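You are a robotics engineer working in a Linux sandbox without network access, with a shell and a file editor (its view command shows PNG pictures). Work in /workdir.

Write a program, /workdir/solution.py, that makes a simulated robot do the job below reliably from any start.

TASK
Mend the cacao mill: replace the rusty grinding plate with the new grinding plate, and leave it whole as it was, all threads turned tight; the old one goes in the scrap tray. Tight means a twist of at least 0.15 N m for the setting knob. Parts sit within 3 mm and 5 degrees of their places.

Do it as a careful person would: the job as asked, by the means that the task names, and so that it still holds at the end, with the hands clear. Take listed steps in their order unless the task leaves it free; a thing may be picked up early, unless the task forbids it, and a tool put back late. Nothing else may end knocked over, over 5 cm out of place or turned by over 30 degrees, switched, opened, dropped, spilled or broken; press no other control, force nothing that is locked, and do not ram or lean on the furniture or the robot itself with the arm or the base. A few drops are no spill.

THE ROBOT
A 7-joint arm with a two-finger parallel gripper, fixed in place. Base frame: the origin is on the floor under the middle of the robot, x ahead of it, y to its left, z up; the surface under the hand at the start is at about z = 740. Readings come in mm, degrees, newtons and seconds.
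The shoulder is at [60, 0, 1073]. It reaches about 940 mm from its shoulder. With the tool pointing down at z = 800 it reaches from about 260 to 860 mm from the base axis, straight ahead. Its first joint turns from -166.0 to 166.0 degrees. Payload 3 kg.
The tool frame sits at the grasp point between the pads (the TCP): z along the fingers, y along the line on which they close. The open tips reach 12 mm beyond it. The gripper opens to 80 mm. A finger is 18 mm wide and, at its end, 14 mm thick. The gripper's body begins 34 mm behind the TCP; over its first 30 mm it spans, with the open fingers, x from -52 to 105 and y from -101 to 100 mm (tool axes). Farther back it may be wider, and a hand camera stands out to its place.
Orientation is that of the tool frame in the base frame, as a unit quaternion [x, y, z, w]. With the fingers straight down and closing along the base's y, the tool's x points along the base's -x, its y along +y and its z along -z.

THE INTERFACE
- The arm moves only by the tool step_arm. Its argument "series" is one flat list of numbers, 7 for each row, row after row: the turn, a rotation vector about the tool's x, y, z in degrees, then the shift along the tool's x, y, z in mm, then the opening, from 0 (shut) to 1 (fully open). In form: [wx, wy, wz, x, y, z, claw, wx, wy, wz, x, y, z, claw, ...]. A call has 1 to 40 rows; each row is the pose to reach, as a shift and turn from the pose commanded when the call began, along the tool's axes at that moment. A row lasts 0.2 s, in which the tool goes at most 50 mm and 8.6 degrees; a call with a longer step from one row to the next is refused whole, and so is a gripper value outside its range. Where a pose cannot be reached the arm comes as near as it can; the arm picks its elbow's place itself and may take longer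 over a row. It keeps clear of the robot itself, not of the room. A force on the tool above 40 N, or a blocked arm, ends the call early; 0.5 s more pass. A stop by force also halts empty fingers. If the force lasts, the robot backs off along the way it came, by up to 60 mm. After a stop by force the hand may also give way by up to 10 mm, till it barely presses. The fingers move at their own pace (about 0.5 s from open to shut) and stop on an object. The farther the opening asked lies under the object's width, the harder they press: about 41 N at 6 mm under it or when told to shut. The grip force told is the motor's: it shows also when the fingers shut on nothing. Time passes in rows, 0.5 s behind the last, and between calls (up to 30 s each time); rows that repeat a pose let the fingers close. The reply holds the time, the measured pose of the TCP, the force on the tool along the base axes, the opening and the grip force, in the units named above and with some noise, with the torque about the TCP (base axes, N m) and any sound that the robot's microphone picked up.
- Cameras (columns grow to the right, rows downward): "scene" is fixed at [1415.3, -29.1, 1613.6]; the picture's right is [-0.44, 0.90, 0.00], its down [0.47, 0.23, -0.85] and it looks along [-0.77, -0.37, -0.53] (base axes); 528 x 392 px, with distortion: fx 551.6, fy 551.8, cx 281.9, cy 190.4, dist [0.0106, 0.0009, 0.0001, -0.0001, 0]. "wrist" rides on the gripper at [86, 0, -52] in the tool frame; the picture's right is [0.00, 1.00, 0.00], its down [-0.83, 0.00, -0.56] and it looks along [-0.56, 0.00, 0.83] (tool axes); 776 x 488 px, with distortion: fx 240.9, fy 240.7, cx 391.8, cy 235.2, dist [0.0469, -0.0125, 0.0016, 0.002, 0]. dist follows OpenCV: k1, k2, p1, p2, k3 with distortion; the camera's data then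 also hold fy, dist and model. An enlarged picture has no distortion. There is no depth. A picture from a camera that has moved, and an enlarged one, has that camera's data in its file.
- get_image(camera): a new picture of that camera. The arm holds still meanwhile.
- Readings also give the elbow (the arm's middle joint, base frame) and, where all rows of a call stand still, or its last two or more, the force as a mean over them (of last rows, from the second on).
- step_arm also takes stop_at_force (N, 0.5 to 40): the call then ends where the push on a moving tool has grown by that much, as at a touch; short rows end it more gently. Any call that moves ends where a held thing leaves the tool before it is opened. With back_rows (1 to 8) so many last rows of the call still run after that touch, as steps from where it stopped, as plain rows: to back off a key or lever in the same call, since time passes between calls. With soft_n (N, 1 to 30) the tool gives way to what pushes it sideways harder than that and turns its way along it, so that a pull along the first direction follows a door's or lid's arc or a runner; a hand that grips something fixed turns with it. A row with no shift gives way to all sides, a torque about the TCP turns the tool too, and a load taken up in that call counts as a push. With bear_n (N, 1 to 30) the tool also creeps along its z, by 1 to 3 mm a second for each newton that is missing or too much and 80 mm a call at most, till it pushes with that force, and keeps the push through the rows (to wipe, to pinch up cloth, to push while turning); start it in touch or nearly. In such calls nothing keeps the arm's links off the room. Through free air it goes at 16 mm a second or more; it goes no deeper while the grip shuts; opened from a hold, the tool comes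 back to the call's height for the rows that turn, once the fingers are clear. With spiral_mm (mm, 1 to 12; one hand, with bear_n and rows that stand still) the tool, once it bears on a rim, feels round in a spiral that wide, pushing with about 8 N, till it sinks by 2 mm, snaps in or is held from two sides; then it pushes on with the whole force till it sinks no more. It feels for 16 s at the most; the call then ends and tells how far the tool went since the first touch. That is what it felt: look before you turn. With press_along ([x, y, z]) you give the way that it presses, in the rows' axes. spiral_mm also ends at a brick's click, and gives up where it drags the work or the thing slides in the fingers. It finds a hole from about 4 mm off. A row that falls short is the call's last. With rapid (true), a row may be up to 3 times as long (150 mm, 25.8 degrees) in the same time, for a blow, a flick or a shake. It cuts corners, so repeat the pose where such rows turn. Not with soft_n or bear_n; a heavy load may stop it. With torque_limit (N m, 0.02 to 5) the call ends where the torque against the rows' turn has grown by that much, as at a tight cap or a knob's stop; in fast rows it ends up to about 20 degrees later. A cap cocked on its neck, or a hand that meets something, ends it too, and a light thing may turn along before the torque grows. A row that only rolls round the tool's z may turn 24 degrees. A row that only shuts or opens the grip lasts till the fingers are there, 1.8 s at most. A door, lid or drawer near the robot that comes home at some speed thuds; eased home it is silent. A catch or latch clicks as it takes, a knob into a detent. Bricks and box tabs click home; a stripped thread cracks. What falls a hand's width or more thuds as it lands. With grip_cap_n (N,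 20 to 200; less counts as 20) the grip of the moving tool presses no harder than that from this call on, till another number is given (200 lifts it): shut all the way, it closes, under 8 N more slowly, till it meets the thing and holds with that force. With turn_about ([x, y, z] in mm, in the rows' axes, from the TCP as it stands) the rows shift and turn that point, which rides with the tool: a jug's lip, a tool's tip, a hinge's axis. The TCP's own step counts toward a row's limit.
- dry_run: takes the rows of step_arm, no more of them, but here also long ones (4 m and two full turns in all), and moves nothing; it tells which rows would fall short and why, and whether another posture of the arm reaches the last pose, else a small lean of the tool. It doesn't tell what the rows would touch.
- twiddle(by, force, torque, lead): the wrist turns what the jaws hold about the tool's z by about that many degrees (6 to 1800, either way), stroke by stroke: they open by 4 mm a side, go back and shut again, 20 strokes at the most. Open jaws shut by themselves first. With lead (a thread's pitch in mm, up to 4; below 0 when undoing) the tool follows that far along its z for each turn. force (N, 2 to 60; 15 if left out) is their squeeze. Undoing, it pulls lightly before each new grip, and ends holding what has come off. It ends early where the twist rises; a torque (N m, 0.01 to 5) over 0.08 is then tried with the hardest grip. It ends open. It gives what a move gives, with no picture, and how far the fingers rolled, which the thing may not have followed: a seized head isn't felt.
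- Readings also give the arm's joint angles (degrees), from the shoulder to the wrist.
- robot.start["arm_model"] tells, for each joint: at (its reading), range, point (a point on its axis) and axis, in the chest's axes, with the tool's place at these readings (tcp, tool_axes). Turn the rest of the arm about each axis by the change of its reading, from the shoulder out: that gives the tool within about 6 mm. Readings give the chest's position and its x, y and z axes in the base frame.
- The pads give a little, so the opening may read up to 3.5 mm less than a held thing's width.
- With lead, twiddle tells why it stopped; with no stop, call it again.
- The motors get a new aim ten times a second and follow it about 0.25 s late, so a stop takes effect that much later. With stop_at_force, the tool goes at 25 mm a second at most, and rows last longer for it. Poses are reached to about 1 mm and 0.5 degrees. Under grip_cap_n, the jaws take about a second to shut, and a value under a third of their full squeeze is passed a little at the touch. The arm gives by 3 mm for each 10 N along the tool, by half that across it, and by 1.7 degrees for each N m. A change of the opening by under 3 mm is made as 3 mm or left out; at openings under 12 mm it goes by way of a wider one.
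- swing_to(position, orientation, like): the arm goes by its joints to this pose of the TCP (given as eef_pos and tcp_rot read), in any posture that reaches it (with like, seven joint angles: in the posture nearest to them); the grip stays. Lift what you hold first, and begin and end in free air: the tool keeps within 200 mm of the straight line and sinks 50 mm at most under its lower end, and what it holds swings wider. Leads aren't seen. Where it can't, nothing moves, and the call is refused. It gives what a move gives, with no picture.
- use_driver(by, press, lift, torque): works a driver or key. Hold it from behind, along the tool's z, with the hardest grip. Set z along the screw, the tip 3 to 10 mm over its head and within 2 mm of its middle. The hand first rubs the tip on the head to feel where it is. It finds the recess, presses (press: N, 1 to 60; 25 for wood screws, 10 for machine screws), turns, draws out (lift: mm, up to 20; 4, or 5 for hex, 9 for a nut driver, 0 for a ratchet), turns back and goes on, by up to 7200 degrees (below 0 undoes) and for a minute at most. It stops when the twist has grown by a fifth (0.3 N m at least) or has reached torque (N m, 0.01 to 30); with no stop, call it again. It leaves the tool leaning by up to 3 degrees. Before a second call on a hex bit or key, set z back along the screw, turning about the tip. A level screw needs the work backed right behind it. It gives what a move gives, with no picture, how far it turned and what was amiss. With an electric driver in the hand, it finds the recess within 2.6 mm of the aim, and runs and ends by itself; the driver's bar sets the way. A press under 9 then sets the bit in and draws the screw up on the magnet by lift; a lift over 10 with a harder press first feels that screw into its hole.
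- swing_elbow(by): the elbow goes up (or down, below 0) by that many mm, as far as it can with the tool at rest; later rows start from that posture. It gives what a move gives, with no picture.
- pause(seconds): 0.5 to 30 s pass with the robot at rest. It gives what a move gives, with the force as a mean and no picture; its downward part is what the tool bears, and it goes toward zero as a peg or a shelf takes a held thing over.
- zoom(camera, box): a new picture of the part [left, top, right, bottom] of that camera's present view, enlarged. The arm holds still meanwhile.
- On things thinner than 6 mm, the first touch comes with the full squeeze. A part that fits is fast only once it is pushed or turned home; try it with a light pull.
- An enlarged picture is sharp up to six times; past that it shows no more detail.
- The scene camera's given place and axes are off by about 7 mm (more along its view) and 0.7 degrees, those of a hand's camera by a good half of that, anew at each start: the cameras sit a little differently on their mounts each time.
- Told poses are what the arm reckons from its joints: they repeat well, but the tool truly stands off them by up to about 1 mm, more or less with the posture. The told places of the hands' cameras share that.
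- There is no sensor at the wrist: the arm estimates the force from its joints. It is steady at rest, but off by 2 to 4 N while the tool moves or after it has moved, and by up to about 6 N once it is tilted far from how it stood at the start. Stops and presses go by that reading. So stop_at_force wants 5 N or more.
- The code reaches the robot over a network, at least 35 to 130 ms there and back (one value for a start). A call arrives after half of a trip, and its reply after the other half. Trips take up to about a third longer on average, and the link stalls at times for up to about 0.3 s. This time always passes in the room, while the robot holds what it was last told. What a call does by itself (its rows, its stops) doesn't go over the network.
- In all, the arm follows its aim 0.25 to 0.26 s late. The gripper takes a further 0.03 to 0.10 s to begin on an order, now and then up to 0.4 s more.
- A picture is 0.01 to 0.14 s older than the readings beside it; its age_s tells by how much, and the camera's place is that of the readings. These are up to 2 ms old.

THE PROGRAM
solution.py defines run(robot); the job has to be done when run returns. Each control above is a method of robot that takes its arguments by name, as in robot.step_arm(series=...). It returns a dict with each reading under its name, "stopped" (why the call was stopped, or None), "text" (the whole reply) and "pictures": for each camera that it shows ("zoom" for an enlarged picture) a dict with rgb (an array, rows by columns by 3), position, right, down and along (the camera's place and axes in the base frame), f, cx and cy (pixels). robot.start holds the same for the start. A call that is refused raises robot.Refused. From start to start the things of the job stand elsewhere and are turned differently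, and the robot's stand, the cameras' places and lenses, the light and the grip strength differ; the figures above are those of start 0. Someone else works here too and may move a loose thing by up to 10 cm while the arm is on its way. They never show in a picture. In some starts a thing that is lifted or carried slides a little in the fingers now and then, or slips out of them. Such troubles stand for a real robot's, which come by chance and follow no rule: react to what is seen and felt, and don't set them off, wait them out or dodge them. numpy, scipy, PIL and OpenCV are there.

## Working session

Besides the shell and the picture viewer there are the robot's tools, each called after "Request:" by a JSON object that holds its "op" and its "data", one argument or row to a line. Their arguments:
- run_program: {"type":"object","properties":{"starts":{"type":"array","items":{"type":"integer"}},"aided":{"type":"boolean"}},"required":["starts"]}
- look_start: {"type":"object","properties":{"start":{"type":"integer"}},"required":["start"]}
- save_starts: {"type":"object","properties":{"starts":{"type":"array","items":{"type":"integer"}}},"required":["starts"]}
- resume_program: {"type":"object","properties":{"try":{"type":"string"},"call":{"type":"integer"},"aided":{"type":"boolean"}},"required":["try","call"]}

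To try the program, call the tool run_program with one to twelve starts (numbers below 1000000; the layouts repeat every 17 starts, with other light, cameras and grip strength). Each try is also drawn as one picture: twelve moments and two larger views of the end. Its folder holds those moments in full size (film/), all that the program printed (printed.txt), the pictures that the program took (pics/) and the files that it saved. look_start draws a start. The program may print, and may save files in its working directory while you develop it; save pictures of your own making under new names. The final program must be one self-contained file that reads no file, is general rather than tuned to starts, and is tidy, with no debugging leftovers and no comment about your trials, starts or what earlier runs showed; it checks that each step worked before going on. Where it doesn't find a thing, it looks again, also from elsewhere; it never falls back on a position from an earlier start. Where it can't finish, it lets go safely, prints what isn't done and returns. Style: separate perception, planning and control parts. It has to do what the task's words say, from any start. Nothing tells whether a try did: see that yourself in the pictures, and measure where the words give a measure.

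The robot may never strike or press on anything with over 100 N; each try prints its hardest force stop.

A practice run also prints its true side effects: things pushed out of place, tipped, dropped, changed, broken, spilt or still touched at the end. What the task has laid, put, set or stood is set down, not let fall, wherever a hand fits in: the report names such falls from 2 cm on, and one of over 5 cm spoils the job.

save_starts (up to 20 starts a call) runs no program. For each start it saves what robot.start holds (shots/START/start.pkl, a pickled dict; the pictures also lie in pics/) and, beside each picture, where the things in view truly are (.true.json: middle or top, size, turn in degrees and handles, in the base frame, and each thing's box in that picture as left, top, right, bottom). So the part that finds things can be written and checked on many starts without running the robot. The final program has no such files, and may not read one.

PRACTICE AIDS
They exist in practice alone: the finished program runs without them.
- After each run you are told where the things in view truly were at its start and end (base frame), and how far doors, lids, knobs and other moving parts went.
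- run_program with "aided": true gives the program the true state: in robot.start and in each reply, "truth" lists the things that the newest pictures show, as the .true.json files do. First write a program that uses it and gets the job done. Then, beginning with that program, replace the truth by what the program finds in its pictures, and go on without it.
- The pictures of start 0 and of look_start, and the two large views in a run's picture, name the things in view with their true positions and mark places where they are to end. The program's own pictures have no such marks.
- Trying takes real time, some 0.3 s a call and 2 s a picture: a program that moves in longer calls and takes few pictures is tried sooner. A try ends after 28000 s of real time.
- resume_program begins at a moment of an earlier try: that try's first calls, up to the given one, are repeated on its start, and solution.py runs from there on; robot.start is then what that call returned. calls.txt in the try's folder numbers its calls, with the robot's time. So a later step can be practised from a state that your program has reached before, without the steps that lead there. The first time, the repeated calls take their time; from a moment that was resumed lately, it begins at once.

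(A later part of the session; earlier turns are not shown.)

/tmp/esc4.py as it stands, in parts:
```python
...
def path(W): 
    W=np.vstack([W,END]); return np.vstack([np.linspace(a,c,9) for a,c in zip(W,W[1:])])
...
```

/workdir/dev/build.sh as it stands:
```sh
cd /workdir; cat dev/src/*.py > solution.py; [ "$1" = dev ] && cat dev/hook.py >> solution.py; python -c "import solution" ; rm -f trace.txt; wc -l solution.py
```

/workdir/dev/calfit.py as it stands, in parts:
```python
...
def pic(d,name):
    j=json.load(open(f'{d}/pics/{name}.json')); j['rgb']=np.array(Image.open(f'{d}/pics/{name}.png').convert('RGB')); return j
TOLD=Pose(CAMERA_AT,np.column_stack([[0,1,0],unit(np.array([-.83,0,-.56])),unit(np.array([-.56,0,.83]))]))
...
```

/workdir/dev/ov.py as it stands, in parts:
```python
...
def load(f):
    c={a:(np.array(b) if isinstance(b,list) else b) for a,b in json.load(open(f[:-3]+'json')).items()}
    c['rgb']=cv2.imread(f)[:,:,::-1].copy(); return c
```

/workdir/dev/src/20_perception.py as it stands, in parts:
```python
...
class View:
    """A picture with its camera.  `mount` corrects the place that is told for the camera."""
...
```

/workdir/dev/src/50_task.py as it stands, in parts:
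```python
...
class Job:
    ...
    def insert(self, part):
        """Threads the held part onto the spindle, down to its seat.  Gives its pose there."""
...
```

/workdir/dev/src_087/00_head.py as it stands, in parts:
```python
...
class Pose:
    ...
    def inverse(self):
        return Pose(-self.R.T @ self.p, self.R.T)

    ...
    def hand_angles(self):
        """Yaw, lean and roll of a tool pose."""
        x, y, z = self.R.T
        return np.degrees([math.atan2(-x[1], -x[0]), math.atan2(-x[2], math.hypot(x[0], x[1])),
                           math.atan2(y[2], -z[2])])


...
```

```bash
cd /workdir; python dev/caltest.py 2 | cut -c1-150 | tail -22; python dev/caltest.py 2.6 | cut -c1-150 | tail -28
```

```text
088_start651 [  8.  -3. -22.] confirm 0.39 old [ 0.22 12.61  0.96 10.91] new [0.64 1.86 0.41 0.34]
088_start651 [-2. -2. 10.] confirm 0.54 old [0.61 1.34 0.93 0.37] new [0.63 1.34 0.93 0.38]
088_start651 [ 4.  1. 24.] confirm 0.45 old [0.55 1.75 0.44 0.35] new [0.64 1.44 0.34 0.24]
088_start651 [-2.  8. 20.] confirm 0.52 old [0.29 9.54 1.15 2.45] new [0.65 1.5  0.33 0.59]
088_start651 [ 3. -0. 15.] confirm 0.51 old [0.57 1.28 0.35 0.42] new [0.62 0.85 0.25 0.36]
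086_start638 [ 8.  1. 11.] confirm 0.60 old [0.58 4.58 0.78 3.  ] new [0.66 0.71 0.39 0.1 ]
086_start629 [-6. -3. 10.] confirm 0.47 old [0.39 6.88 1.8  2.09] new [0.68 1.64 0.34 0.16]
069_start600 [-0.  4. 12.] confirm 0.47 old [0.42 3.81 0.47 2.07] new [0.6  0.51 0.18 0.01]
067_start609 [10.  3. -6.] confirm 0.53 old [0.66 1.59 0.34 0.06] new [0.72 1.66 0.35 0.04]
062_start465 [12.  5. 18.] confirm 0.53 old [0.54 3.96 0.76 1.2 ] new [0.7  1.33 0.3  0.08]
062_start437 [ -1. -10.  20.] confirm 0.44 old [0.44 6.42 0.31 1.99] new [0.68 0.53 0.1  0.43]
061_start426 [-6. -8.  3.] confirm 0.47 old [0.62 1.85 0.41 0.32] new [0.68 0.58 0.15 0.04]
old rejected 5 wrong but accepted 5 of 49 median [0.62 0.79 0.26 0.09 0.95] least support 0.22
new rejected 0 wrong but accepted 3 of 49 median [0.67 0.72 0.19 0.06 2.14] least support 0.6
088_start655 [-4.  2.  8.] confirm 0.54 old [0.57 2.22 0.48 0.11] new [0.64 2.06 0.44 0.14]
088_start651 [-7. 11. 10.] confirm 0.58 old [0.55 1.49 0.45 0.26] new [0.63 1.36 0.42 0.24]
088_start651 [ 0.  6. 20.] confirm 0.52 old [0.25 8.29 0.49 5.64] new [0.64 0.85 0.32 0.2 ]
088_start651 [ 9. -6. -5.] confirm 0.64 old [0.59 1.21 0.28 0.29] new [0.62 1.39 0.33 0.28]
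088_start651 [ 2. -1. 23.] confirm 0.45 old [0.35 5.86 1.11 2.72] new [0.63 0.65 0.26 0.26]
086_start644 [ 5. -4. 20.] confirm 0.41 old [0.41 7.14 0.61 0.36] new [0.64 0.9  0.59 0.19]
086_start642 [-2. -8. 22.] confirm 0.48 old [0.36 7.75 1.57 3.45] new [0.7  1.37 0.29 0.13]
086_start632 [ -2. -13. -10.] confirm 0.59 old [0.29 8.89 0.98 6.63] new [0.7  1.09 0.42 0.08]
086_start629 [  4.  -9. -33.] confirm 0.40 old [ 0.28 12.74  0.92  8.72] new [0.67 1.5  0.32 0.05]
069_start611 [  2.   2. -13.] confirm 0.46 old [0.53 1.35 0.29 0.21] new [0.64 1.04 0.22 0.06]
069_start600 [  9. -11. -23.] confirm 0.39 old [ 0.28 13.69  1.71  8.94] new [0.59 1.94 0.42 0.03]
067_start615 [ 5.  2. 25.] confirm 0.45 old [0.54 1.26 1.12 0.27] new [0.66 1.25 1.04 0.27]
067_start609 [-8. -4. -1.] confirm 0.47 old [0.59 1.43 0.3  0.04] new [0.72 1.17 0.25 0.05]
067_start606 [5. 4. 7.] confirm 0.61 old [0.29 9.59 1.13 3.58] new [0.67 1.07 0.63 0.13]
063_start521 [ -4. -11.  28.] confirm 0.34 old [0.39 4.9  1.15 0.88] new [0.67 0.23 0.17 0.09]
063_start513 [-3. -6. -3.] confirm 0.53 old [0.45 2.89 0.3  3.12] new [0.7  0.4  0.22 0.07]
062_start439 [ 1. 13. 17.] confirm 0.56 old [ 0.23 11.94  0.29 12.16] new [0.74 0.67 0.14 0.03]
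061_start428 [  2.  -9. -26.] confirm 0.39 old [0.55 1.75 0.37 0.09] new [0.68 1.6  0.34 0.06]
061_start426 [ -0.  -4. -34.] confirm 0.33 old [ 0.39 10.23  1.87  3.84] new [0.68 0.61 0.2  0.13]
052_start400 [-5. -3. -4.] confirm 0.49 old [0.66 1.59 0.76 0.1 ] new [0.66 1.54 0.76 0.09]
old rejected 12 wrong but accepted 3 of 49 median [0.6  0.91 0.29 0.11 0.97] least support 0.23
new rejected 0 wrong but accepted 5 of 49 median [0.67 0.69 0.22 0.07 2.23] least support 0.59
```

```bash
cd /workdir; sh dev/build.sh dev
```

```text
2407 solution.py
```

Request:
{"op": "run_program", "data": {
  "starts": [651,634]
}}

```text
start 651: the program ran to its end; ended at 872 s after 392 calls; force stops 0; side effects: none; picture: runs/089_start651/film.png
truly, at the start (base frame, mm): grinding plate middle [650.0, 492.0, 758.0], turned 13.0 degrees; mill runner middle [517.0, 655.0, 851.0], turned -90.0 degrees; copper hopper middle [517.0, 655.0, 850.0], turned -90.0 degrees; mill crank middle [517.0, 615.0, 898.0], turned -90.0 degrees; setting knob middle [517.0, 655.0, 905.0], turned -90.0 degrees; rusty grinding plate middle [517.0, 655.0, 806.0], turned -90.0 degrees; scrap top [477.0, 375.0, 756.0], turned -90.0 degrees
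truly, at the end (base frame, mm): grinding plate middle [520.0, 651.0, 806.0], turned 89.0 degrees; mill runner middle [519.0, 652.0, 851.0], turned -92.0 degrees; copper hopper middle [519.0, 651.0, 850.0], turned -92.0 degrees; mill crank middle [517.0, 613.0, 899.0], turned -94.0 degrees; setting knob middle [520.0, 651.0, 904.0], turned -170.0 degrees; rusty grinding plate middle [479.0, 390.0, 764.0], turned -171.0 degrees; scrap top [477.0, 375.0, 756.0], turned -90.0 degrees; cacao mill stand middle [520.0, 651.0, 830.0], turned -93.0 degrees; cacao mill work board middle [477.0, 655.0, 746.0], turned -90.0 degrees; scrap tray middle [477.0, 375.0, 762.0], turned -90.0 degrees
Done: find the mill, the tray and the new plate
Done: unscrew the setting knob
Done: take off the crank
Done: take off the runner and hopper
Done: put the rusty plate in the scrap tray
Done: fit the new plate
Done: fit the runner and hopper
Done: fit the crank
Done: screw the setting knob tight
Done: see that the rusty plate is still in the tray

start 634: the program ran to its end; ended at 970 s after 454 calls; force stops 0; side effects: none; picture: runs/089_start634/film.png
truly, at the start (base frame, mm): grinding plate middle [650.0, 492.0, 758.0], turned 13.0 degrees; mill runner middle [517.0, 655.0, 851.0], turned -90.0 degrees; copper hopper middle [517.0, 655.0, 850.0], turned -90.0 degrees; mill crank middle [517.0, 615.0, 898.0], turned -90.0 degrees; setting knob middle [517.0, 655.0, 905.0], turned -90.0 degrees; rusty grinding plate middle [517.0, 655.0, 806.0], turned -90.0 degrees; scrap top [477.0, 375.0, 756.0], turned -90.0 degrees
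truly, at the end (base frame, mm): grinding plate middle [519.0, 652.0, 806.0], turned -92.0 degrees; mill runner middle [519.0, 652.0, 851.0], turned -91.0 degrees; copper hopper middle [519.0, 653.0, 850.0], turned -91.0 degrees; mill crank middle [517.0, 613.0, 899.0], turned -93.0 degrees; setting knob middle [519.0, 652.0, 904.0], turned 179.0 degrees; rusty grinding plate middle [478.0, 392.0, 764.0], turned -161.0 degrees; scrap top [477.0, 375.0, 756.0], turned -90.0 degrees; cacao mill stand middle [519.0, 652.0, 830.0], turned -92.0 degrees; cacao mill work board middle [477.0, 655.0, 746.0], turned -90.0 degrees; scrap tray middle [477.0, 375.0, 762.0], turned -90.0 degrees
Done: find the mill, the tray and the new plate
Done: unscrew the setting knob
Done: take off the crank
Done: take off the runner and hopper
Done: put the rusty plate in the scrap tray
Setback: the new plate slipped out of the fingers
Done: fit the new plate
Done: fit the runner and hopper
Done: fit the crank
Done: screw the setting knob tight
Done: see that the rusty plate is still in the tray
```

```bash
cd /workdir; cat dev/creep.py; grep -n "stand\|twiddle\|INSERT\|FETCH\|!!" runs/089_start651/trace.txt | cut -c1-190; grep -c . runs/089_start651/trace.txt
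```

```text
import sys; sys.path.insert(0,'/workdir/dev')
from tr import *
np.set_printoptions(suppress=True,precision=1,linewidth=200)
for d in sorted(sum((glob.glob('/workdir/runs/%s*'%a) for a in sys.argv[1:]),[])):
    try: st,rec=pickle.load(open(d+'/rec.pkl','rb'))
    except Exception: continue
    S=[(n,t) for n,k,r in rec for t in r.get('truth',[]) if t['name']=='cacao mill stand']
    if not S: continue
    c=np.array([[*t['centre'][:2],t['yaw']] for n,t in S]); c-=c[0]; c[:,2]=wrap(c[:,2])
    w=[]; prev=None
    for n,k,r in rec:
        if n=='twiddle' and not r['stopped']: w.append((k['by'],apart(prev['eef_pos'],r['eef_pos']),r['joint angles'][3]))
        if 'eef_pos' in r: prev=r
    w=np.array(w)
    print(d[14:],'%2d'%(int(d.split('start')[1])%17),'end',c[-1],'max',np.abs(c).max(0),'wander off %.1f on %.1f max %.1f'%(w[w[:,0]<0,1].mean(),w[w[:,0]>0,1].mean() if (w[:,0]>0).any() else 0,w[:,1].max()),'elbow %d'%w[:,2].mean())
4:  10.8   measure mill's stand [508.  649.3 752. ] yaw -1 tilt 0 sup 0.63 #1
23:  73.4 FETCH setting knob
29: 134.6   twiddle -360  [517.7 655.  915.2] [-0.1  1.4  1.4] [  46.   65.   21.   42.  -20.   76. -133.]
31: 171.5   twiddle -360  [517.6 654.9 915.8] [1.6 0.7 1. ] [  46.   64.   22.   42.  -21.   76. -134.]
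33: 204.4   twiddle -360  [517.6 654.8 916.8] [1.1 1.1 2.2] [  46.   65.   22.   42.  -21.   76. -134.]
35: 236.3   twiddle -360  [517.8 654.9 918.5] [-1.1  1.3  1.1] [  46.   65.   23.   40.  -21.   77. -134.]
37: 268.9   twiddle -360  [517.8 654.7 920.4] [-0.4  1.7  1.9] [  46.   64.   22.   41.  -21.   77. -134.]
39: 300.8   twiddle -360  [517.9 654.6 922.1] [ 1.2  0.2 -0.3] [  46.   65.   23.   41.  -21.   77. -134.]
41: 317.7   twiddle -360 it has come off its thread and is still held [517.7 654.1 927.1] [0.  0.5 1.8] [  43.   65.   30.   41.  -28.   78. -192.]
49: 336.7 FETCH crank
61: 376.6 FETCH runner
73: 411.9 FETCH rusty plate
85: 453.4 FETCH new plate
103: 508.5 INSERT new plate
105: 513.2   measure mill's stand [517.9 654.2 751.5] yaw -0 tilt 0 sup 0.67 #62
112: 539.8 FETCH runner
119: 557.8 INSERT runner
121: 562.4   measure mill's stand [518.4 654.9 751.5] yaw -0 tilt 0 sup 0.66 #70
127: 582.4 FETCH crank
134: 605.5 INSERT crank
136: 610.2   measure mill's stand [519.  655.  751.5] yaw -0 tilt 0 sup 0.64 #78
141: 626.0 FETCH setting knob
148: 644.0 INSERT setting knob
150: 649.0   measure mill's stand [519.1 654.8 751.5] yaw -0 tilt 0 sup 0.59 #84
154: 688.8   twiddle 360  [517.9 654.5 920.4] [-0.7 -0.4  1.7] [57. 62. -4. 44.  4. 74. 49.]
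156: 720.0   twiddle 360  [517.4 654.5 919.6] [1.  1.  0.8] [56. 62. -2. 44.  2. 74. 50.]
158: 750.8   twiddle 360  [517.7 654.4 917.9] [-0.3  0.4  0.7] [55. 63. -0. 42.  0. 75. 50.]
160: 777.5   twiddle 360  [517.7 653.8 917.6] [0.  1.7 1.4] [55. 62.  0. 43. -0. 75. 51.]
162: 804.1   twiddle 360  [517.5 654.5 915.2] [-0.5  0.6  2.8] [55. 63.  0. 43. -0. 75. 51.]
164: 835.0   twiddle 360  [516.3 652.8 915.6] [2.4 2.5 0.5] [55. 61.  0. 46. -1. 73. 50.]
166: 863.0   twiddle 360 the twist at the wrist rose to the torque asked for [520.9 651.7 912.8] [0.5 0.5 1. ] [53. 62.  4. 45. -4. 73. 23.]
172
```

```bash
cd /workdir; sed -n 148,172p runs/089_start651/trace.txt | cut -c1-200; python - <<'E'
import pickle
st,rec=pickle.load(open('/workdir/runs/089_start651/rec.pkl','rb'))
tw=[(i,k,r) for i,(n,k,r) in enumerate(rec) if n=='twiddle']
for i,k,r in tw[-3:]: print(i,k); print(r['text'][:900]); print()
E
python dev/creep.py 0[5-6] | tail -40
```

```text
 644.0 INSERT setting knob
 649.0   at [519.5 653.1 958.7] [60. -0.  0.] q [56. 63. -3. 35.  2. 82. -5.] gap 145
 649.0   measure mill's stand [519.1 654.8 751.5] yaw -0 tilt 0 sup 0.59 #84
 649.0   held setting knob [520.  654.1 937.4] yaw 90 tilt 0 ('slid', array([-0.2,  0. ,  0.2]), 0.0) sup 0.68 #85
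 657.1   feel False [-0.8  0.4  5.7] [-2.4  2.9  1.9]
 664.0   measure setting knob [519.1 655.3 900.8] yaw 90 tilt 0 sup 0.69 #86
 688.8   twiddle 360  [517.9 654.5 920.4] [-0.7 -0.4  1.7] [57. 62. -4. 44.  4. 74. 49.]
 695.1   measure setting knob [519.  655.2 899.5] yaw 90 tilt 0 sup 0.70 #87
 720.0   twiddle 360  [517.4 654.5 919.6] [1.  1.  0.8] [56. 62. -2. 44.  2. 74. 50.]
 726.1   measure setting knob [518.9 655.  898.1] yaw 90 tilt 0 sup 0.69 #88
 750.8   twiddle 360  [517.7 654.4 917.9] [-0.3  0.4  0.7] [55. 63. -0. 42.  0. 75. 50.]
 757.0   measure setting knob [518.9 655.2 897. ] yaw 90 tilt 0 sup 0.70 #89
 777.5   twiddle 360  [517.7 653.8 917.6] [0.  1.7 1.4] [55. 62.  0. 43. -0. 75. 51.]
 783.6   measure setting knob [519.4 654.9 895.9] yaw 90 tilt 0 sup 0.67 #90
 804.1   twiddle 360  [517.5 654.5 915.2] [-0.5  0.6  2.8] [55. 63.  0. 43. -0. 75. 51.]
 810.3   measure setting knob [519.5 655.1 894.4] yaw 90 tilt 0 sup 0.68 #91
 835.0   twiddle 360  [516.3 652.8 915.6] [2.4 2.5 0.5] [55. 61.  0. 46. -1. 73. 50.]
 840.8   measure setting knob [519.3 654.9 893.6] yaw 90 tilt 0 sup 0.68 #92
 863.0   twiddle 360 the twist at the wrist rose to the torque asked for [520.9 651.7 912.8] [0.5 0.5 1. ] [53. 62.  4. 45. -4. 73. 23.]
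 866.2   measure setting knob [520.9 650.8 892.8] yaw 90 tilt 0 sup 0.66 #93
 869.2   at [ 479.2  631.8 1108.4] [30. -0. -0.] q [54. 47.  5. 42. -3. 91. 27.] gap 287
 869.2   measure scrap tray [477.6 375.8 751.2] yaw -0 tilt 0 sup 0.60 #94
 869.2   measure rusty plate [479.3 391.6 755.6] yaw -81 tilt 0 sup 0.75 #95
 871.5   at [ 478.7  631.4 1108.5] [30. -0. -0.] q [54. 47.  5. 42. -3. 91. 27.] gap 287
 871.5 END 82.684310251
362 {'by': 360, 'lead': 1.25, 'force': 30.0, 'torque': 0.3}
t: 804.1
eef_pos: [517.5, 654.5, 915.2]
tcp_rot: [-0.039, 0.999, -0.002, 0.001]
ft_force: [-0.6, 0.5, 2.7]
mean force: [-0.47, 0.58, 2.78]
wrist_torque: [-0.02, -0.05, 0.15]
opening: 41.4
finger_force: 0.1
joint angles: [55.0, 62.6, 0.2, 42.8, -0.4, 74.6, 50.7]
elbow: [241.9, 261.0, 1145.2]
chest position: [-0.3, 0.0, 1073.2]
chest axes: [[1.0, 0.0, 0.0], [0.0, 1.0, 0.0], [0.0, 0.0, 1.0]]
fingers rolled: 360.0
strokes: 3

373 {'by': 360, 'lead': 1.25, 'force': 30.0, 'torque': 0.3}
t: 835.0
eef_pos: [516.3, 652.8, 915.6]
tcp_rot: [-0.045, 0.999, -0.002, 0.003]
ft_force: [1.1, 0.0, 1.3]
mean force: [2.37, 2.47, 0.49]
wrist_torque: [-0.2, 0.12, -0.09]
opening: 41.4
finger_force: 0.1
joint angles: [55.0, 61.2, 0.4, 45.5, -0.7, 73.3, 50.2]
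elbow: [240.9, 260.0, 1153.1]
chest position: [-0.3, 0.0, 1073.2]
chest axes: [[1.0, 0.0, 0.0], [0.0, 1.0, 0.0], [0.0, 0.0, 1.0]]
fingers rolled: 360.0
strokes: 3

384 {'by': 360, 'lead': 1.25, 'force': 30.0, 'torque': 0.3}
t: 863.0
eef_pos: [520.9, 651.7, 912.8]
tcp_rot: [-0.284, 0.959, 0.001, 0.003]
ft_force: [0.5, 0.1, 1.2]
mean force: [0.49, 0.54, 1.02]
wrist_torque: [0.0, 0.04, -0.08]
opening: 41.4
finger_force: 0.0
joint angles: [52.9, 61.9, 4.1, 44.7, -4.0, 73.2, 22.9]
elbow: [246.9, 257.0, 1148.9]
chest position: [-0.3, 0.0, 1073.2]
chest axes: [[1.0, 0.0, 0.0], [0.0, 1.0, 0.0], [0.0, 0.0, 1.0]]
fingers rolled: 198.0
strokes: 3
stopped: the twist at the wrist rose to the torque asked for

054_start414  6 end [0. 0. 0.] max [0. 0. 0.] wander off 0.8 on 0.5 max 1.2 elbow 68
054_start415  7 end [1. 0. 0.] max [1. 0. 0.] wander off 1.2 on 1.8 max 2.1 elbow 79
057_start115 13 end [0. 0. 0.] max [0. 0. 0.] wander off nan on 1.5 max 2.1 elbow 83/workdir/dev/creep.py:15: RuntimeWarning: Mean of empty slice.
  print(d[14:],'%2d'%(int(d.split('start')[1])%17),'end',c[-1],'max',np.abs(c).max(0),'wander off %.1f on %.1f max %.1f'%(w[w[:,0]<0,1].mean(),w[w[:,0]>0,1].mean() if (w[:,0]>0).any() else 0,w[:,1].max()),'elbow %d'%w[:,2].mean())
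numpy/_core/_methods.py:144: RuntimeWarning: invalid value encountered in scalar divide
  ret = ret.dtype.type(ret / rcount)
Traceback (most recent call last):
  File "/workdir/dev/creep.py", line 15, in <module>
    print(d[14:],'%2d'%(int(d.split('start')[1])%17),'end',c[-1],'max',np.abs(c).max(0),'wander off %.1f on %.1f max %.1f'%(w[w[:,0]<0,1].mean(),w[w[:,0]>0,1].mean() if (w[:,0]>0).any() else 0,w[:,1].max()),'elbow %d'%w[:,2].mean())
                                                                                                                              ~^^^^^
IndexError: too many indices for array: array is 1-dimensional, but 2 were indexed
```

```bash
cd /workdir; ls runs | sed 's/_start.*//' | uniq -c | tail -32 | tr '\n' ' '; cat shots/0/pics/000_scene.true.json 2>/dev/null | head -c 2500; ls runs/087_start650 runs/087_start650/pics | head -12
```

```text
      1 055       1 056       1 057       1 058       1 059       1 060      12 061      12 062      12 063      12 064       5 065       3 066       6 067       4 068       3 069      12 070       5 073       2 074       4 075       3 076       2 077       4 078       3 079       8 081      12 082       1 083      12 084       2 085      12 086      12 087       2 088       2 089 {"time_s": 0.0, "things": [{"name": "grinding plate", "centre": [469.0, -557.0, 760.0], "size": [56.0, 56.0, 16.0], "yaw": -30.0, "tilt": 0, "foot_top_z": [752.0, 768.0], "box": [250, 239, 261, 255]}, {"name": "mill runner", "centre": [605.0, -467.0, 851.0], "size": [56.0, 56.0, 75.0], "yaw": -180.0, "tilt": 0, "foot_top_z": [814.0, 889.0], "box": [255, 255, 281, 283]}, {"name": "copper hopper", "centre": [605.0, -467.0, 850.0], "size": [59.0, 56.0, 40.0], "yaw": -180.0, "tilt": 0, "foot_top_z": [830.0, 870.0], "box": [254, 248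, 282, 276]}, {"name": "mill crank", "centre": [565.0, -467.0, 898.0], "size": [108.0, 30.0, 46.0], "yaw": -180.0, "tilt": 2, "foot_top_z": [874.0, 923.0], "box": [258, 213, 290, 257]}, {"name": "setting knob", "centre": [605.0, -467.0, 905.0], "size": [29.0, 29.0, 24.0], "yaw": -180.0, "tilt": 0, "foot_top_z": [893.0, 917.0], "box": [260, 232, 274, 249]}, {"name": "rusty grinding plate", "centre": [605.0, -467.0, 806.0], "size": [56.0, 56.0, 16.0], "yaw": -180.0, "tilt": 0, "foot_top_z": [798.0, 814.0], "box": [255, 276, 281, 288]}, {"name": "scrap", "top": [325.0, -427.0, 756.0], "size": [114.0, 114.0], "yaw": -180.0}, {"name": "scrap tray", "centre": [325.0, -427.0, 762.0], "size": [120.0, 120.0, 20.0], "yaw": -180.0, "tilt": 0, "foot_top_z": [752.0, 772.0], "box": [302, 209, 361, 249]}, {"name": "folded teal t-shirt", "centre": [32.0, -413.0, 771.0], "size": [189.0, 229.0, 21.0], "yaw": -179.0, "tilt": 0, "foot_top_z": [761.0, 782.0], "box": [332, 155, 414, 197]}, {"name": "folded white t-shirt", "centre": [35.0, -411.0, 750.0], "size": [189.0, 229.0, 21.0], "yaw": 179.0, "tilt": 0, "foot_top_z": [738.0, 762.0], "box": [332, 176, 415, 205]}]}runs/087_start650:
calls.txt
film
film.png
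pics
printed.txt
solution.py

runs/087_start650/pics:
000_scene.json
000_scene.png
000_wrist.json
```

```bash
cd /workdir; sed -n 158,200p runs/087_start651/calls.txt | tr '\n' ';'; echo; python - <<'E'
import sys; sys.path.insert(0,'/workdir/dev')
from calfit import *
d='/workdir/runs/087_start651'
for f in sorted(glob.glob(d+'/pics/*.json')):
    n=os.path.basename(f)[:-5] if False else f.split('/')[-1][:-5]
    if 185<=int(n[:3])<=250 and 'scene' not in n:
        T=View(pic(d,n)).camera@TOLD.inverse(); print(n,T.p.round(),T.hand_angles.round())
E
sed -n 41,50p runs/089_start651/trace.txt | cut -c1-200; sed -n 41,50p runs/089_start634/trace.txt | cut -c1-200
```

```text
158 453.9 s step_arm;159 454.8 s step_arm;160 479.3 s twiddle;161 480.9 s step_arm;162 481.9 s step_arm;163 483.8 s step_arm;164 485.4 s step_arm;165 485.5 s zoom;166 486.8 s step_arm;167 487.8 s step_arm;168 488.8 s step_arm;169 489.8 s step_arm;170 499.4 s twiddle;171 500.8 s step_arm;172 503.0 s step_arm;173 504.8 s step_arm;174 504.9 s zoom;175 507.0 s step_arm;176 508.0 s step_arm;177 512.9 s step_arm;178 513.0 s get_image;179 513.1 s zoom;180 514.9 s step_arm;181 517.0 s step_arm;182 518.1 s step_arm;183 519.7 s step_arm;184 521.3 s step_arm;185 521.4 s zoom;186 526.5 s step_arm;187 526.6 s zoom;188 531.6 s step_arm;189 534.2 s step_arm;190 535.2 s step_arm;191 536.2 s step_arm;192 537.2 s step_arm;193 538.1 s step_arm;194 538.2 s zoom;195 539.4 s step_arm;196 541.0 s step_arm;197 543.2 s step_arm;198 543.3 s zoom;199 547.9 s step_arm;200 548.0 s get_image;
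195_zoom [517. 654. 920.] [15.  0. -0.]
205_zoom [519. 655. 972.] [-169.    0.    0.]
209_wrist [440. 496. 817.] [-170.    0.    0.]
210_zoom [440. 496. 817.] [-170.    0.    0.]
216_zoom [440. 496. 818.] [-170.    0.   -0.]
218_zoom [521. 653. 936.] [90.  0. -0.]
226_zoom [520. 653. 891.] [90.  0.  0.]
230_zoom [519. 653. 936.] [90.  0.  0.]
232_wrist [360. 692. 821.] [90. -3.  0.]
233_zoom [360. 692. 821.] [90. -3.  0.]
239_zoom [360. 692. 823.] [90. -4. -0.]
242_zoom [520. 654. 995.] [90. 10.  0.]
250_zoom [520. 654. 890.] [91. 10.  0.]
 317.7   twiddle -360 it has come off its thread and is still held [517.7 654.1 927.1] [0.  0.5 1.8] [  43.   65.   30.   41.  -28.   78. -192.]
 319.1   shut 26.3 [-0.1  0.6  1.8]
 323.0   held setting knob [516.7 653.8 950.2] yaw 115 tilt 0 ('slid', array([-0.4,  0. ,  0.4]), 0.0) sup 0.75 #31
 323.0 PARK 
 328.3   at [439.7 495.3 818.2] [-170.   -0.    0.] q [  45.   34.    8.  110.   -7.   36. -133.] gap 53
 328.3   held setting knob [439.3 495.1 796.8] yaw 115 tilt 0 ('slid', array([ 0.1, -0. , -0.1]), 0.0) sup 0.73 #33
 333.5   feel False [ 0.2  0.1 17.2] [0.6 0.1 2.4]
 336.7   measure setting knob [440.2 496.  752.3] yaw 115 tilt 0 sup 0.66 #34
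 336.7 FETCH crank
 341.8   at [517.5 653.8 937. ] [90.  0. -0.] q [ 57.  61.  -5.  42.   4.  77. -36.] gap 123
 329.8   at [437.3 515.  818.6] [-170.   -0.   -0.] q [  30.   39.   25.  106.  -24.   40. -121.] gap 43
 329.8   held setting knob [437.4 515.2 797.8] yaw 40 tilt 0 ('slid', array([ 0.1,  0. , -0.1]), 0.0) sup 0.74 #29
 335.1   feel False [ 0.2  0.4 16.6] [-0.4  1.4  1.8]
 338.3   measure setting knob [438.9 515.3 753. ] yaw 40 tilt 0 sup 0.66 #30
 338.3 FETCH crank
 343.2   at [517.2 654.4 937.2] [90.  0.  0.] q [ 50.  62.  12.  41. -10.  77. -32.] gap 123
 343.2   measure crank [517.9 653.8 878.5] yaw -90 tilt 2 sup 0.78 #31
 350.7   feel True [ 0.  -0.5  0.7] [0.1 1.5 0.2]
 352.7   measure crank [517.9 654.3 878.2] yaw -90 tilt 3 sup 0.80 #32
 359.5   shut 29.8 [1.2 0.2 0.4]
```

```bash
cd /workdir; sh dev/build.sh; awk 'length>100' solution.py; md5sum solution.py; rm -rf dev/src_090; cp -r dev/src dev/src_090; python -m pyflakes solution.py 2>&1 | head
```

```text
2293 solution.py
bb55707ee5f7ea2350e0308e479cd201  solution.py
python3.13: No module named pyflakes
```

Request:
{"op": "run_program", "data": {
  "starts": [662,663,664,665,666,667,668,669,670,671,672,673]
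}}

```text
start 662: the program ran to its end; ended at 851 s after 382 calls; force stops 0; side effects: none; picture: runs/090_start662/film.png
truly, at the start (base frame, mm): grinding plate middle [783.0, -74.0, 760.0], turned -179.0 degrees; mill runner middle [829.0, 98.0, 851.0], turned -135.0 degrees; copper hopper middle [829.0, 98.0, 850.0], turned -135.0 degrees; mill crank middle [800.0, 69.0, 898.0], turned -135.0 degrees; setting knob middle [829.0, 98.0, 905.0], turned -135.0 degrees; rusty grinding plate middle [829.0, 98.0, 806.0], turned -135.0 degrees; scrap top [602.0, -72.0, 756.0], turned -135.0 degrees; folded teal t-shirt middle [385.0, -269.0, 771.0], turned -134.0 degrees
truly, at the end (base frame, mm): grinding plate middle [829.0, 97.0, 806.0], turned -135.0 degrees; mill runner middle [829.0, 97.0, 851.0], turned -133.0 degrees; copper hopper middle [830.0, 97.0, 850.0], turned -134.0 degrees; mill crank middle [801.0, 69.0, 899.0], turned -136.0 degrees; setting knob middle [829.0, 97.0, 904.0], turned 179.0 degrees; rusty grinding plate middle [613.0, -62.0, 764.0], turned 160.0 degrees; scrap top [603.0, -72.0, 756.0], turned -135.0 degrees; cacao mill stand middle [829.0, 97.0, 830.0], turned -135.0 degrees; cacao mill work board middle [800.0, 126.0, 746.0], turned -135.0 degrees; leaflet middle [977.0, -164.0, 873.0], turned -123.0 degrees; scrap tray middle [603.0, -72.0, 762.0], turned -135.0 degrees
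Done: find the mill, the tray and the new plate
Done: unscrew the setting knob
Done: take off the crank
Done: take off the runner and hopper
Done: put the rusty plate in the scrap tray
Done: fit the new plate
Done: fit the runner and hopper
Done: fit the crank
Done: screw the setting knob tight
Done: see that the rusty plate is still in the tray

start 663: the program ran to its end; ended at 888 s after 393 calls; force stops 0; side effects: none; picture: runs/090_start663/film.png
truly, at the start (base frame, mm): grinding plate middle [469.0, -557.0, 760.0], turned -30.0 degrees; mill runner middle [605.0, -467.0, 851.0], turned 180.0 degrees; copper hopper middle [605.0, -467.0, 850.0], turned 180.0 degrees; mill crank middle [565.0, -467.0, 898.0], turned 180.0 degrees; setting knob middle [605.0, -467.0, 905.0], turned -180.0 degrees; rusty grinding plate middle [605.0, -467.0, 806.0], turned 180.0 degrees; scrap top [325.0, -427.0, 756.0], turned -180.0 degrees
truly, at the end (base frame, mm): grinding plate middle [604.0, -468.0, 806.0], turned 0.0 degrees; mill runner middle [605.0, -466.0, 851.0], turned -179.0 degrees; copper hopper middle [605.0, -466.0, 850.0], turned -179.0 degrees; mill crank middle [566.0, -466.0, 899.0], turned 179.0 degrees; setting knob middle [605.0, -467.0, 904.0], turned 88.0 degrees; rusty grinding plate middle [341.0, -427.0, 764.0], turned 140.0 degrees; scrap top [325.0, -427.0, 756.0], turned 180.0 degrees; cacao mill stand middle [605.0, -467.0, 830.0], turned -180.0 degrees; cacao mill work board middle [605.0, -427.0, 746.0], turned 180.0 degrees; scrap tray middle [325.0, -427.0, 762.0], turned 180.0 degrees
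Done: find the mill, the tray and the new plate
Done: unscrew the setting knob
Done: take off the crank
Done: take off the runner and hopper
Done: put the rusty plate in the scrap tray
Done: fit the new plate
Done: fit the runner and hopper
Done: fit the crank
Done: screw the setting knob tight
Done: see that the rusty plate is still in the tray

start 664: the program ran to its end; ended at 1211 s after 560 calls; force stops 0; side effects: none; picture: runs/090_start664/film.png
truly, at the start (base frame, mm): grinding plate middle [638.0, 185.0, 755.0], turned -44.0 degrees; mill runner middle [783.0, 95.0, 851.0], turned 90.0 degrees; copper hopper middle [783.0, 95.0, 850.0], turned 90.0 degrees; mill crank middle [783.0, 135.0, 898.0], turned 90.0 degrees; setting knob middle [783.0, 95.0, 905.0], turned 90.0 degrees; rusty grinding plate middle [783.0, 95.0, 806.0], turned 90.0 degrees; scrap top [823.0, 375.0, 756.0], turned 90.0 degrees; leaflet middle [469.0, 210.0, 873.0], turned 91.0 degrees
truly, at the end (base frame, mm): grinding plate middle [782.0, 96.0, 806.0], turned 0.0 degrees; mill runner middle [782.0, 95.0, 851.0], turned 92.0 degrees; copper hopper middle [782.0, 95.0, 850.0], turned 92.0 degrees; mill crank middle [782.0, 134.0, 899.0], turned 90.0 degrees; setting knob middle [783.0, 95.0, 904.0], turned -148.0 degrees; rusty grinding plate middle [805.0, 375.0, 764.0], turned -160.0 degrees; scrap top [823.0, 375.0, 756.0], turned 90.0 degrees; cacao mill stand middle [783.0, 95.0, 830.0], turned 90.0 degrees; cacao mill work board middle [823.0, 95.0, 746.0], turned 90.0 degrees; leaflet middle [469.0, 210.0, 873.0], turned 91.0 degrees
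Done: find the mill, the tray and the new plate
Done: unscrew the setting knob
Done: take off the crank
Done: take off the runner and hopper
Setback: the rusty plate needs a new grip to reach the tray
Done: put the rusty plate in the scrap tray
Done: fit the new plate
Done: fit the runner and hopper
Done: fit the crank
Setback: the setting knob slipped out of the fingers
Done: screw the setting knob tight
Done: see that the rusty plate is still in the tray

start 665: the program ran to its end; ended at 849 s after 383 calls; force stops 0; side effects: none; picture: runs/090_start665/film.png
truly, at the start (base frame, mm): grinding plate middle [706.0, 236.0, 760.0], turned -25.0 degrees; mill runner middle [645.0, 369.0, 851.0], turned -45.0 degrees; copper hopper middle [645.0, 369.0, 850.0], turned -45.0 degrees; mill crank middle [673.0, 341.0, 898.0], turned -45.0 degrees; setting knob middle [645.0, 369.0, 905.0], turned -45.0 degrees; rusty grinding plate middle [645.0, 369.0, 806.0], turned -45.0 degrees; scrap top [815.0, 143.0, 756.0], turned -45.0 degrees
truly, at the end (base frame, mm): grinding plate middle [645.0, 369.0, 806.0], turned 45.0 degrees; mill runner middle [645.0, 368.0, 851.0], turned -44.0 degrees; copper hopper middle [644.0, 368.0, 850.0], turned -44.0 degrees; mill crank middle [672.0, 341.0, 899.0], turned -45.0 degrees; setting knob middle [645.0, 369.0, 904.0], turned 76.0 degrees; rusty grinding plate middle [805.0, 132.0, 764.0], turned -110.0 degrees; scrap top [815.0, 143.0, 756.0], turned -45.0 degrees; cacao mill stand middle [645.0, 369.0, 830.0], turned -45.0 degrees; cacao mill work board middle [617.0, 341.0, 746.0], turned -45.0 degrees; leaflet middle [861.0, 552.0, 873.0], turned -38.0 degrees; scrap tray middle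 [815.0, 143.0, 762.0], turned -45.0 degrees
Done: find the mill, the tray and the new plate
Done: unscrew the setting knob
Done: take off the crank
Done: take off the runner and hopper
Setback: the rusty plate slipped out of the fingers
Done: put the rusty plate in the scrap tray
Done: fit the new plate
Done: fit the runner and hopper
Done: fit the crank
Done: screw the setting knob tight
Done: see that the rusty plate is still in the tray

start 666: the program ran to its end; ended at 861 s after 389 calls; force stops 0; side effects: none; picture: runs/090_start666/film.png
truly, at the start (base frame, mm): grinding plate middle [693.0, 25.0, 760.0], turned 136.0 degrees; mill runner middle [793.0, 133.0, 851.0], turned -135.0 degrees; copper hopper middle [793.0, 133.0, 850.0], turned -135.0 degrees; mill crank middle [765.0, 105.0, 898.0], turned -135.0 degrees; setting knob middle [793.0, 133.0, 905.0], turned -135.0 degrees; rusty grinding plate middle [793.0, 133.0, 806.0], turned -135.0 degrees; scrap top [567.0, -37.0, 756.0], turned -135.0 degrees
truly, at the end (base frame, mm): grinding plate middle [793.0, 132.0, 806.0], turned 135.0 degrees; mill runner middle [793.0, 132.0, 851.0], turned -134.0 degrees; copper hopper middle [793.0, 132.0, 850.0], turned -134.0 degrees; mill crank middle [765.0, 105.0, 899.0], turned -136.0 degrees; setting knob middle [793.0, 133.0, 904.0], turned -103.0 degrees; rusty grinding plate middle [579.0, -26.0, 764.0], turned 160.0 degrees; scrap top [567.0, -37.0, 756.0], turned -135.0 degrees; cacao mill stand middle [793.0, 133.0, 830.0], turned -135.0 degrees; cacao mill work board middle [765.0, 161.0, 746.0], turned -135.0 degrees; leaflet middle [899.0, -109.0, 873.0], turned -136.0 degrees; scrap tray middle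 [567.0, -37.0, 762.0], turned -135.0 degrees
Done: find the mill, the tray and the new plate
Done: unscrew the setting knob
Done: take off the crank
Done: take off the runner and hopper
Done: put the rusty plate in the scrap tray
Done: fit the new plate
Done: fit the runner and hopper
Done: fit the crank
Done: screw the setting knob tight
Done: see that the rusty plate is still in the tray

start 667: the program ran to its end; ended at 825 s after 371 calls; force stops 0; side effects: none; picture: runs/090_start667/film.png
truly, at the start (base frame, mm): grinding plate middle [668.0, 47.0, 760.0], turned 168.0 degrees; mill runner middle [793.0, 133.0, 851.0], turned -135.0 degrees; copper hopper middle [793.0, 133.0, 850.0], turned -135.0 degrees; mill crank middle [765.0, 105.0, 898.0], turned -135.0 degrees; setting knob middle [793.0, 133.0, 905.0], turned -135.0 degrees; rusty grinding plate middle [793.0, 133.0, 806.0], turned -135.0 degrees; scrap top [726.0, -101.0, 756.0], turned 172.0 degrees
truly, at the end (base frame, mm): grinding plate middle [793.0, 134.0, 806.0], turned 135.0 degrees; mill runner middle [794.0, 133.0, 851.0], turned -134.0 degrees; copper hopper middle [794.0, 133.0, 850.0], turned -134.0 degrees; mill crank middle [766.0, 106.0, 899.0], turned -136.0 degrees; setting knob middle [793.0, 133.0, 904.0], turned 161.0 degrees; rusty grinding plate middle [729.0, -86.0, 764.0], turned -140.0 degrees; scrap top [726.0, -101.0, 756.0], turned 172.0 degrees; cacao mill stand middle [793.0, 133.0, 830.0], turned -135.0 degrees; cacao mill work board middle [765.0, 161.0, 746.0], turned -135.0 degrees; scrap tray middle [726.0, -101.0, 762.0], turned 172.0 degrees
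Done: find the mill, the tray and the new plate
Done: unscrew the setting knob
Done: take off the crank
Done: take off the runner and hopper
Done: put the rusty plate in the scrap tray
Done: fit the new plate
Done: fit the runner and hopper
Done: fit the crank
Done: screw the setting knob tight
Done: see that the rusty plate is still in the tray

start 668: the program ran to its end; ended at 884 s after 392 calls; force stops 0; side effects: none; picture: runs/090_start668/film.png
truly, at the start (base frame, mm): grinding plate middle [650.0, 492.0, 758.0], turned 13.0 degrees; mill runner middle [517.0, 655.0, 851.0], turned -90.0 degrees; copper hopper middle [517.0, 655.0, 850.0], turned -90.0 degrees; mill crank middle [517.0, 615.0, 898.0], turned -90.0 degrees; setting knob middle [517.0, 655.0, 905.0], turned -90.0 degrees; rusty grinding plate middle [517.0, 655.0, 806.0], turned -90.0 degrees; scrap top [477.0, 375.0, 756.0], turned -90.0 degrees
truly, at the end (base frame, mm): grinding plate middle [518.0, 654.0, 806.0], turned 90.0 degrees; mill runner middle [518.0, 654.0, 851.0], turned -88.0 degrees; copper hopper middle [518.0, 653.0, 850.0], turned -89.0 degrees; mill crank middle [518.0, 614.0, 899.0], turned -90.0 degrees; setting knob middle [517.0, 654.0, 904.0], turned -148.0 degrees; rusty grinding plate middle [478.0, 389.0, 764.0], turned -170.0 degrees; scrap top [477.0, 375.0, 756.0], turned -90.0 degrees; cacao mill stand middle [517.0, 654.0, 830.0], turned -90.0 degrees; cacao mill work board middle [477.0, 655.0, 746.0], turned -90.0 degrees; scrap tray middle [477.0, 375.0, 762.0], turned -90.0 degrees
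Done: find the mill, the tray and the new plate
Done: unscrew the setting knob
Done: take off the crank
Done: take off the runner and hopper
Done: put the rusty plate in the scrap tray
Done: fit the new plate
Done: fit the runner and hopper
Done: fit the crank
Done: screw the setting knob tight
Done: see that the rusty plate is still in the tray

start 669: the program ran to its end; ended at 883 s after 411 calls; force stops 0; side effects: none; picture: runs/090_start669/film.png
truly, at the start (base frame, mm): grinding plate middle [462.0, 527.0, 760.0], turned -168.0 degrees; mill runner middle [699.0, 409.0, 851.0], turned 135.0 degrees; copper hopper middle [699.0, 409.0, 850.0], turned 135.0 degrees; mill crank middle [670.0, 437.0, 898.0], turned 135.0 degrees; setting knob middle [699.0, 409.0, 905.0], turned 135.0 degrees; rusty grinding plate middle [699.0, 409.0, 806.0], turned 135.0 degrees; scrap top [529.0, 635.0, 756.0], turned 135.0 degrees; leaflet middle [479.0, 147.0, 873.0], turned 143.0 degrees
truly, at the end (base frame, mm): grinding plate middle [698.0, 409.0, 806.0], turned 135.0 degrees; mill runner middle [698.0, 408.0, 851.0], turned 136.0 degrees; copper hopper middle [698.0, 408.0, 850.0], turned 135.0 degrees; mill crank middle [671.0, 436.0, 899.0], turned 133.0 degrees; setting knob middle [699.0, 409.0, 904.0], turned -43.0 degrees; rusty grinding plate middle [516.0, 646.0, 764.0], turned 160.0 degrees; scrap top [529.0, 635.0, 756.0], turned 135.0 degrees; cacao mill stand middle [699.0, 409.0, 830.0], turned 135.0 degrees; cacao mill work board middle [727.0, 437.0, 746.0], turned 135.0 degrees; leaflet middle [479.0, 147.0, 873.0], turned 143.0 degrees; scrap tray middle [529.0, 635.0, 762.0], turned 135.0 degrees
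Done: find the mill, the tray and the new plate
Done: unscrew the setting knob
Done: take off the crank
Done: take off the runner and hopper
Done: put the rusty plate in the scrap tray
Setback: the new plate slipped out of the fingers
Done: fit the new plate
Done: fit the runner and hopper
Done: fit the crank
Done: screw the setting knob tight
Done: see that the rusty plate is still in the tray

start 670: the program ran to its end; ended at 955 s after 439 calls; force stops 0; side effects: none; picture: runs/090_start670/film.png
truly, at the start (base frame, mm): grinding plate middle [738.0, 449.0, 760.0], turned -161.0 degrees; mill runner middle [503.0, 581.0, 851.0], turned -45.0 degrees; copper hopper middle [503.0, 581.0, 850.0], turned -45.0 degrees; mill crank middle [532.0, 553.0, 898.0], turned -45.0 degrees; setting knob middle [503.0, 581.0, 905.0], turned -45.0 degrees; rusty grinding plate middle [503.0, 581.0, 806.0], turned -45.0 degrees; scrap top [673.0, 355.0, 756.0], turned -45.0 degrees
truly, at the end (base frame, mm): grinding plate middle [504.0, 581.0, 806.0], turned 135.0 degrees; mill runner middle [503.0, 580.0, 851.0], turned -44.0 degrees; copper hopper middle [503.0, 580.0, 850.0], turned -44.0 degrees; mill crank middle [531.0, 553.0, 899.0], turned -46.0 degrees; setting knob middle [503.0, 581.0, 904.0], turned -143.0 degrees; rusty grinding plate middle [662.0, 365.0, 764.0], turned -50.0 degrees; scrap top [673.0, 355.0, 756.0], turned -45.0 degrees; cacao mill stand middle [503.0, 581.0, 830.0], turned -45.0 degrees; cacao mill work board middle [475.0, 553.0, 746.0], turned -45.0 degrees; scrap tray middle [673.0, 355.0, 762.0], turned -45.0 degrees
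Done: find the mill, the tray and the new plate
Done: unscrew the setting knob
Setback: the crank slipped out of the fingers
Done: take off the crank
Done: take off the runner and hopper
Done: put the rusty plate in the scrap tray
Done: fit the new plate
Done: fit the runner and hopper
Done: fit the crank
Done: screw the setting knob tight
Done: see that the rusty plate is still in the tray

start 671: the program ran to its end; ended at 814 s after 391 calls; force stops 0; side effects: none; picture: runs/090_start671/film.png
truly, at the start (base frame, mm): grinding plate middle [370.0, 575.0, 760.0], turned 169.0 degrees; mill runner middle [150.0, 652.0, 851.0], turned -45.0 degrees; copper hopper middle [150.0, 652.0, 850.0], turned -45.0 degrees; mill crank middle [178.0, 624.0, 898.0], turned -45.0 degrees; setting knob middle [150.0, 652.0, 905.0], turned -45.0 degrees; rusty grinding plate middle [150.0, 652.0, 806.0], turned -45.0 degrees; scrap top [320.0, 426.0, 756.0], turned -45.0 degrees; cacao mill work board middle [122.0, 624.0, 746.0], turned -45.0 degrees; cacao mill stand middle [150.0, 652.0, 830.0], turned -45.0 degrees
truly, at the end (base frame, mm): grinding plate middle [149.0, 652.0, 806.0], turned -135.0 degrees; mill runner middle [150.0, 652.0, 851.0], turned -44.0 degrees; copper hopper middle [151.0, 652.0, 850.0], turned -44.0 degrees; mill crank middle [177.0, 624.0, 899.0], turned -46.0 degrees; setting knob middle [150.0, 652.0, 904.0], turned 138.0 degrees; rusty grinding plate middle [308.0, 437.0, 764.0], turned -50.0 degrees; scrap top [320.0, 426.0, 756.0], turned -45.0 degrees; cacao mill stand middle [150.0, 652.0, 830.0], turned -45.0 degrees; cacao mill work board middle [122.0, 624.0, 746.0], turned -45.0 degrees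; scrap tray middle [320.0, 426.0, 762.0], turned -45.0 degrees
Done: find the mill, the tray and the new plate
Done: unscrew the setting knob
Done: take off the crank
Done: take off the runner and hopper
Done: put the rusty plate in the scrap tray
Done: fit the new plate
Done: fit the runner and hopper
Done: fit the crank
Done: screw the setting knob tight
Done: see that the rusty plate is still in the tray

start 672: the program ran to its end; ended at 830 s after 375 calls; force stops 0; side effects: none; picture: runs/090_start672/film.png
truly, at the start (base frame, mm): grinding plate middle [687.0, -93.0, 760.0], turned 46.0 degrees; mill runner middle [793.0, 133.0, 851.0], turned -135.0 degrees; copper hopper middle [793.0, 133.0, 850.0], turned -135.0 degrees; mill crank middle [765.0, 105.0, 898.0], turned -135.0 degrees; setting knob middle [793.0, 133.0, 905.0], turned -135.0 degrees; rusty grinding plate middle [793.0, 133.0, 806.0], turned -135.0 degrees; scrap top [567.0, -37.0, 756.0], turned -135.0 degrees
truly, at the end (base frame, mm): grinding plate middle [794.0, 134.0, 806.0], turned 45.0 degrees; mill runner middle [794.0, 134.0, 851.0], turned -134.0 degrees; copper hopper middle [794.0, 134.0, 850.0], turned -134.0 degrees; mill crank middle [766.0, 106.0, 899.0], turned -135.0 degrees; setting knob middle [794.0, 133.0, 904.0], turned 166.0 degrees; rusty grinding plate middle [580.0, -27.0, 764.0], turned 170.0 degrees; scrap top [567.0, -37.0, 756.0], turned -135.0 degrees; cacao mill stand middle [794.0, 133.0, 830.0], turned -135.0 degrees; cacao mill work board middle [765.0, 161.0, 746.0], turned -135.0 degrees; leaflet middle [998.0, -9.0, 873.0], turned -137.0 degrees; scrap tray middle [567.0, -37.0, 762.0], turned -135.0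 degrees
Done: find the mill, the tray and the new plate
Done: unscrew the setting knob
Done: take off the crank
Done: take off the runner and hopper
Done: put the rusty plate in the scrap tray
Done: fit the new plate
Done: fit the runner and hopper
Done: fit the crank
Done: screw the setting knob tight
Done: see that the rusty plate is still in the tray

start 673: the program ran to its end; ended at 787 s after 355 calls; force stops 0; side effects: none; picture: runs/090_start673/film.png
truly, at the start (base frame, mm): grinding plate middle [650.0, 174.0, 760.0], turned 161.0 degrees; mill runner middle [717.0, 305.0, 851.0], turned -90.0 degrees; copper hopper middle [717.0, 305.0, 850.0], turned -90.0 degrees; mill crank middle [717.0, 265.0, 898.0], turned -90.0 degrees; setting knob middle [717.0, 305.0, 905.0], turned -90.0 degrees; rusty grinding plate middle [717.0, 305.0, 806.0], turned -90.0 degrees; scrap top [764.0, 140.0, 756.0], turned 86.0 degrees
truly, at the end (base frame, mm): grinding plate middle [716.0, 305.0, 806.0], turned -180.0 degrees; mill runner middle [717.0, 304.0, 851.0], turned -88.0 degrees; copper hopper middle [716.0, 304.0, 850.0], turned -88.0 degrees; mill crank middle [717.0, 265.0, 899.0], turned -90.0 degrees; setting knob middle [717.0, 305.0, 904.0], turned 81.0 degrees; rusty grinding plate middle [762.0, 124.0, 764.0], turned 70.0 degrees; scrap top [764.0, 140.0, 756.0], turned 86.0 degrees; cacao mill stand middle [717.0, 305.0, 830.0], turned -90.0 degrees; cacao mill work board middle [677.0, 305.0, 746.0], turned -90.0 degrees; scrap tray middle [764.0, 140.0, 762.0], turned 86.0 degrees
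Done: find the mill, the tray and the new plate
Done: unscrew the setting knob
Done: take off the crank
Done: take off the runner and hopper
Done: put the rusty plate in the scrap tray
Done: fit the new plate
Done: fit the runner and hopper
Done: fit the crank
Done: screw the setting knob tight
Done: see that the rusty plate is still in the tray
```

```bash
cd /workdir; python - <<'E'
import sys; sys.path.insert(0,'/workdir/dev')
from calfit import *
d='/workdir/runs/090_start669'
for f in sorted(glob.glob(d+'/pics/*.json')):
    n=f.split('/')[-1][:-5]
    if 225<=int(n[:3])<=345 and 'scene' not in n:
        T=View(pic(d,n)).camera@TOLD.inverse(); print(n,T.p.round(),T.hand_angles.round(),end=' | ')
E
```

```text
226_zoom [516. 647. 819.] [160. -42.  -0.] | 228_zoom [461. 527. 816.] [161. -42.  -0.] | 236_zoom [461. 527. 770.] [161. -42.  -0.] | 242_zoom [461. 527. 815.] [161. -42.  -0.] | 246_wrist [466. 418. 997.] [ 79. -42.  -0.] | 247_zoom [466. 418. 997.] [ 79. -42.  -0.] | 249_zoom [452. 434. 803.] [63. -1. -0.] | 252_zoom [452. 434. 801.] [49.  1. -0.] | 259_zoom [452. 434. 801.] [49.  1. -0.] | 261_wrist [418. 590. 811.] [49.  0.  0.] | 262_zoom [418. 590. 811.] [49.  0.  0.] | 268_zoom [418. 590. 813.] [49. -0.  0.] | 271_zoom [418. 590. 815.] [-176.  -42.   -0.] | 280_zoom [418. 590. 770.] [-176.  -42.    0.] | 284_zoom [419. 589. 814.] [-176.  -42.    0.] | 288_zoom [698. 408. 936.] [-90. -42.   0.] | 289_zoom [698. 408. 936.] [-90. -42.   0.] | 297_zoom [698. 409. 938.] [-90. -42.   0.] | 299_zoom [798. 100. 892.] [-90. -20.  -0.] | 300_zoom [798. 100. 892.] [-90. -20.  -0.] | 303_zoom [798. 210. 874.] [-45.   0.  -0.] | 307_zoom [798. 209. 828.] [-47.   0.  -0.] | 312_zoom [798. 209. 874.] [-45.   0.  -0.] | 314_zoom [698. 409. 996.] [-43.   0.   0.] | 315_zoom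 [698. 409. 996.] [-43.   0.   0.] | 325_zoom [698. 410. 996.] [-43.   0.  -0.] | 326_zoom [698. 410. 996.] [-43.   0.  -0.] | 327_zoom [698. 410. 996.] [-43.   0.  -0.] | 330_zoom [559. 470. 822.] [44.  0. -0.] | 338_zoom [559. 470. 766.] [44.  0. -0.] | 344_zoom [559. 470. 823.] [44.  0.  0.] | 
```

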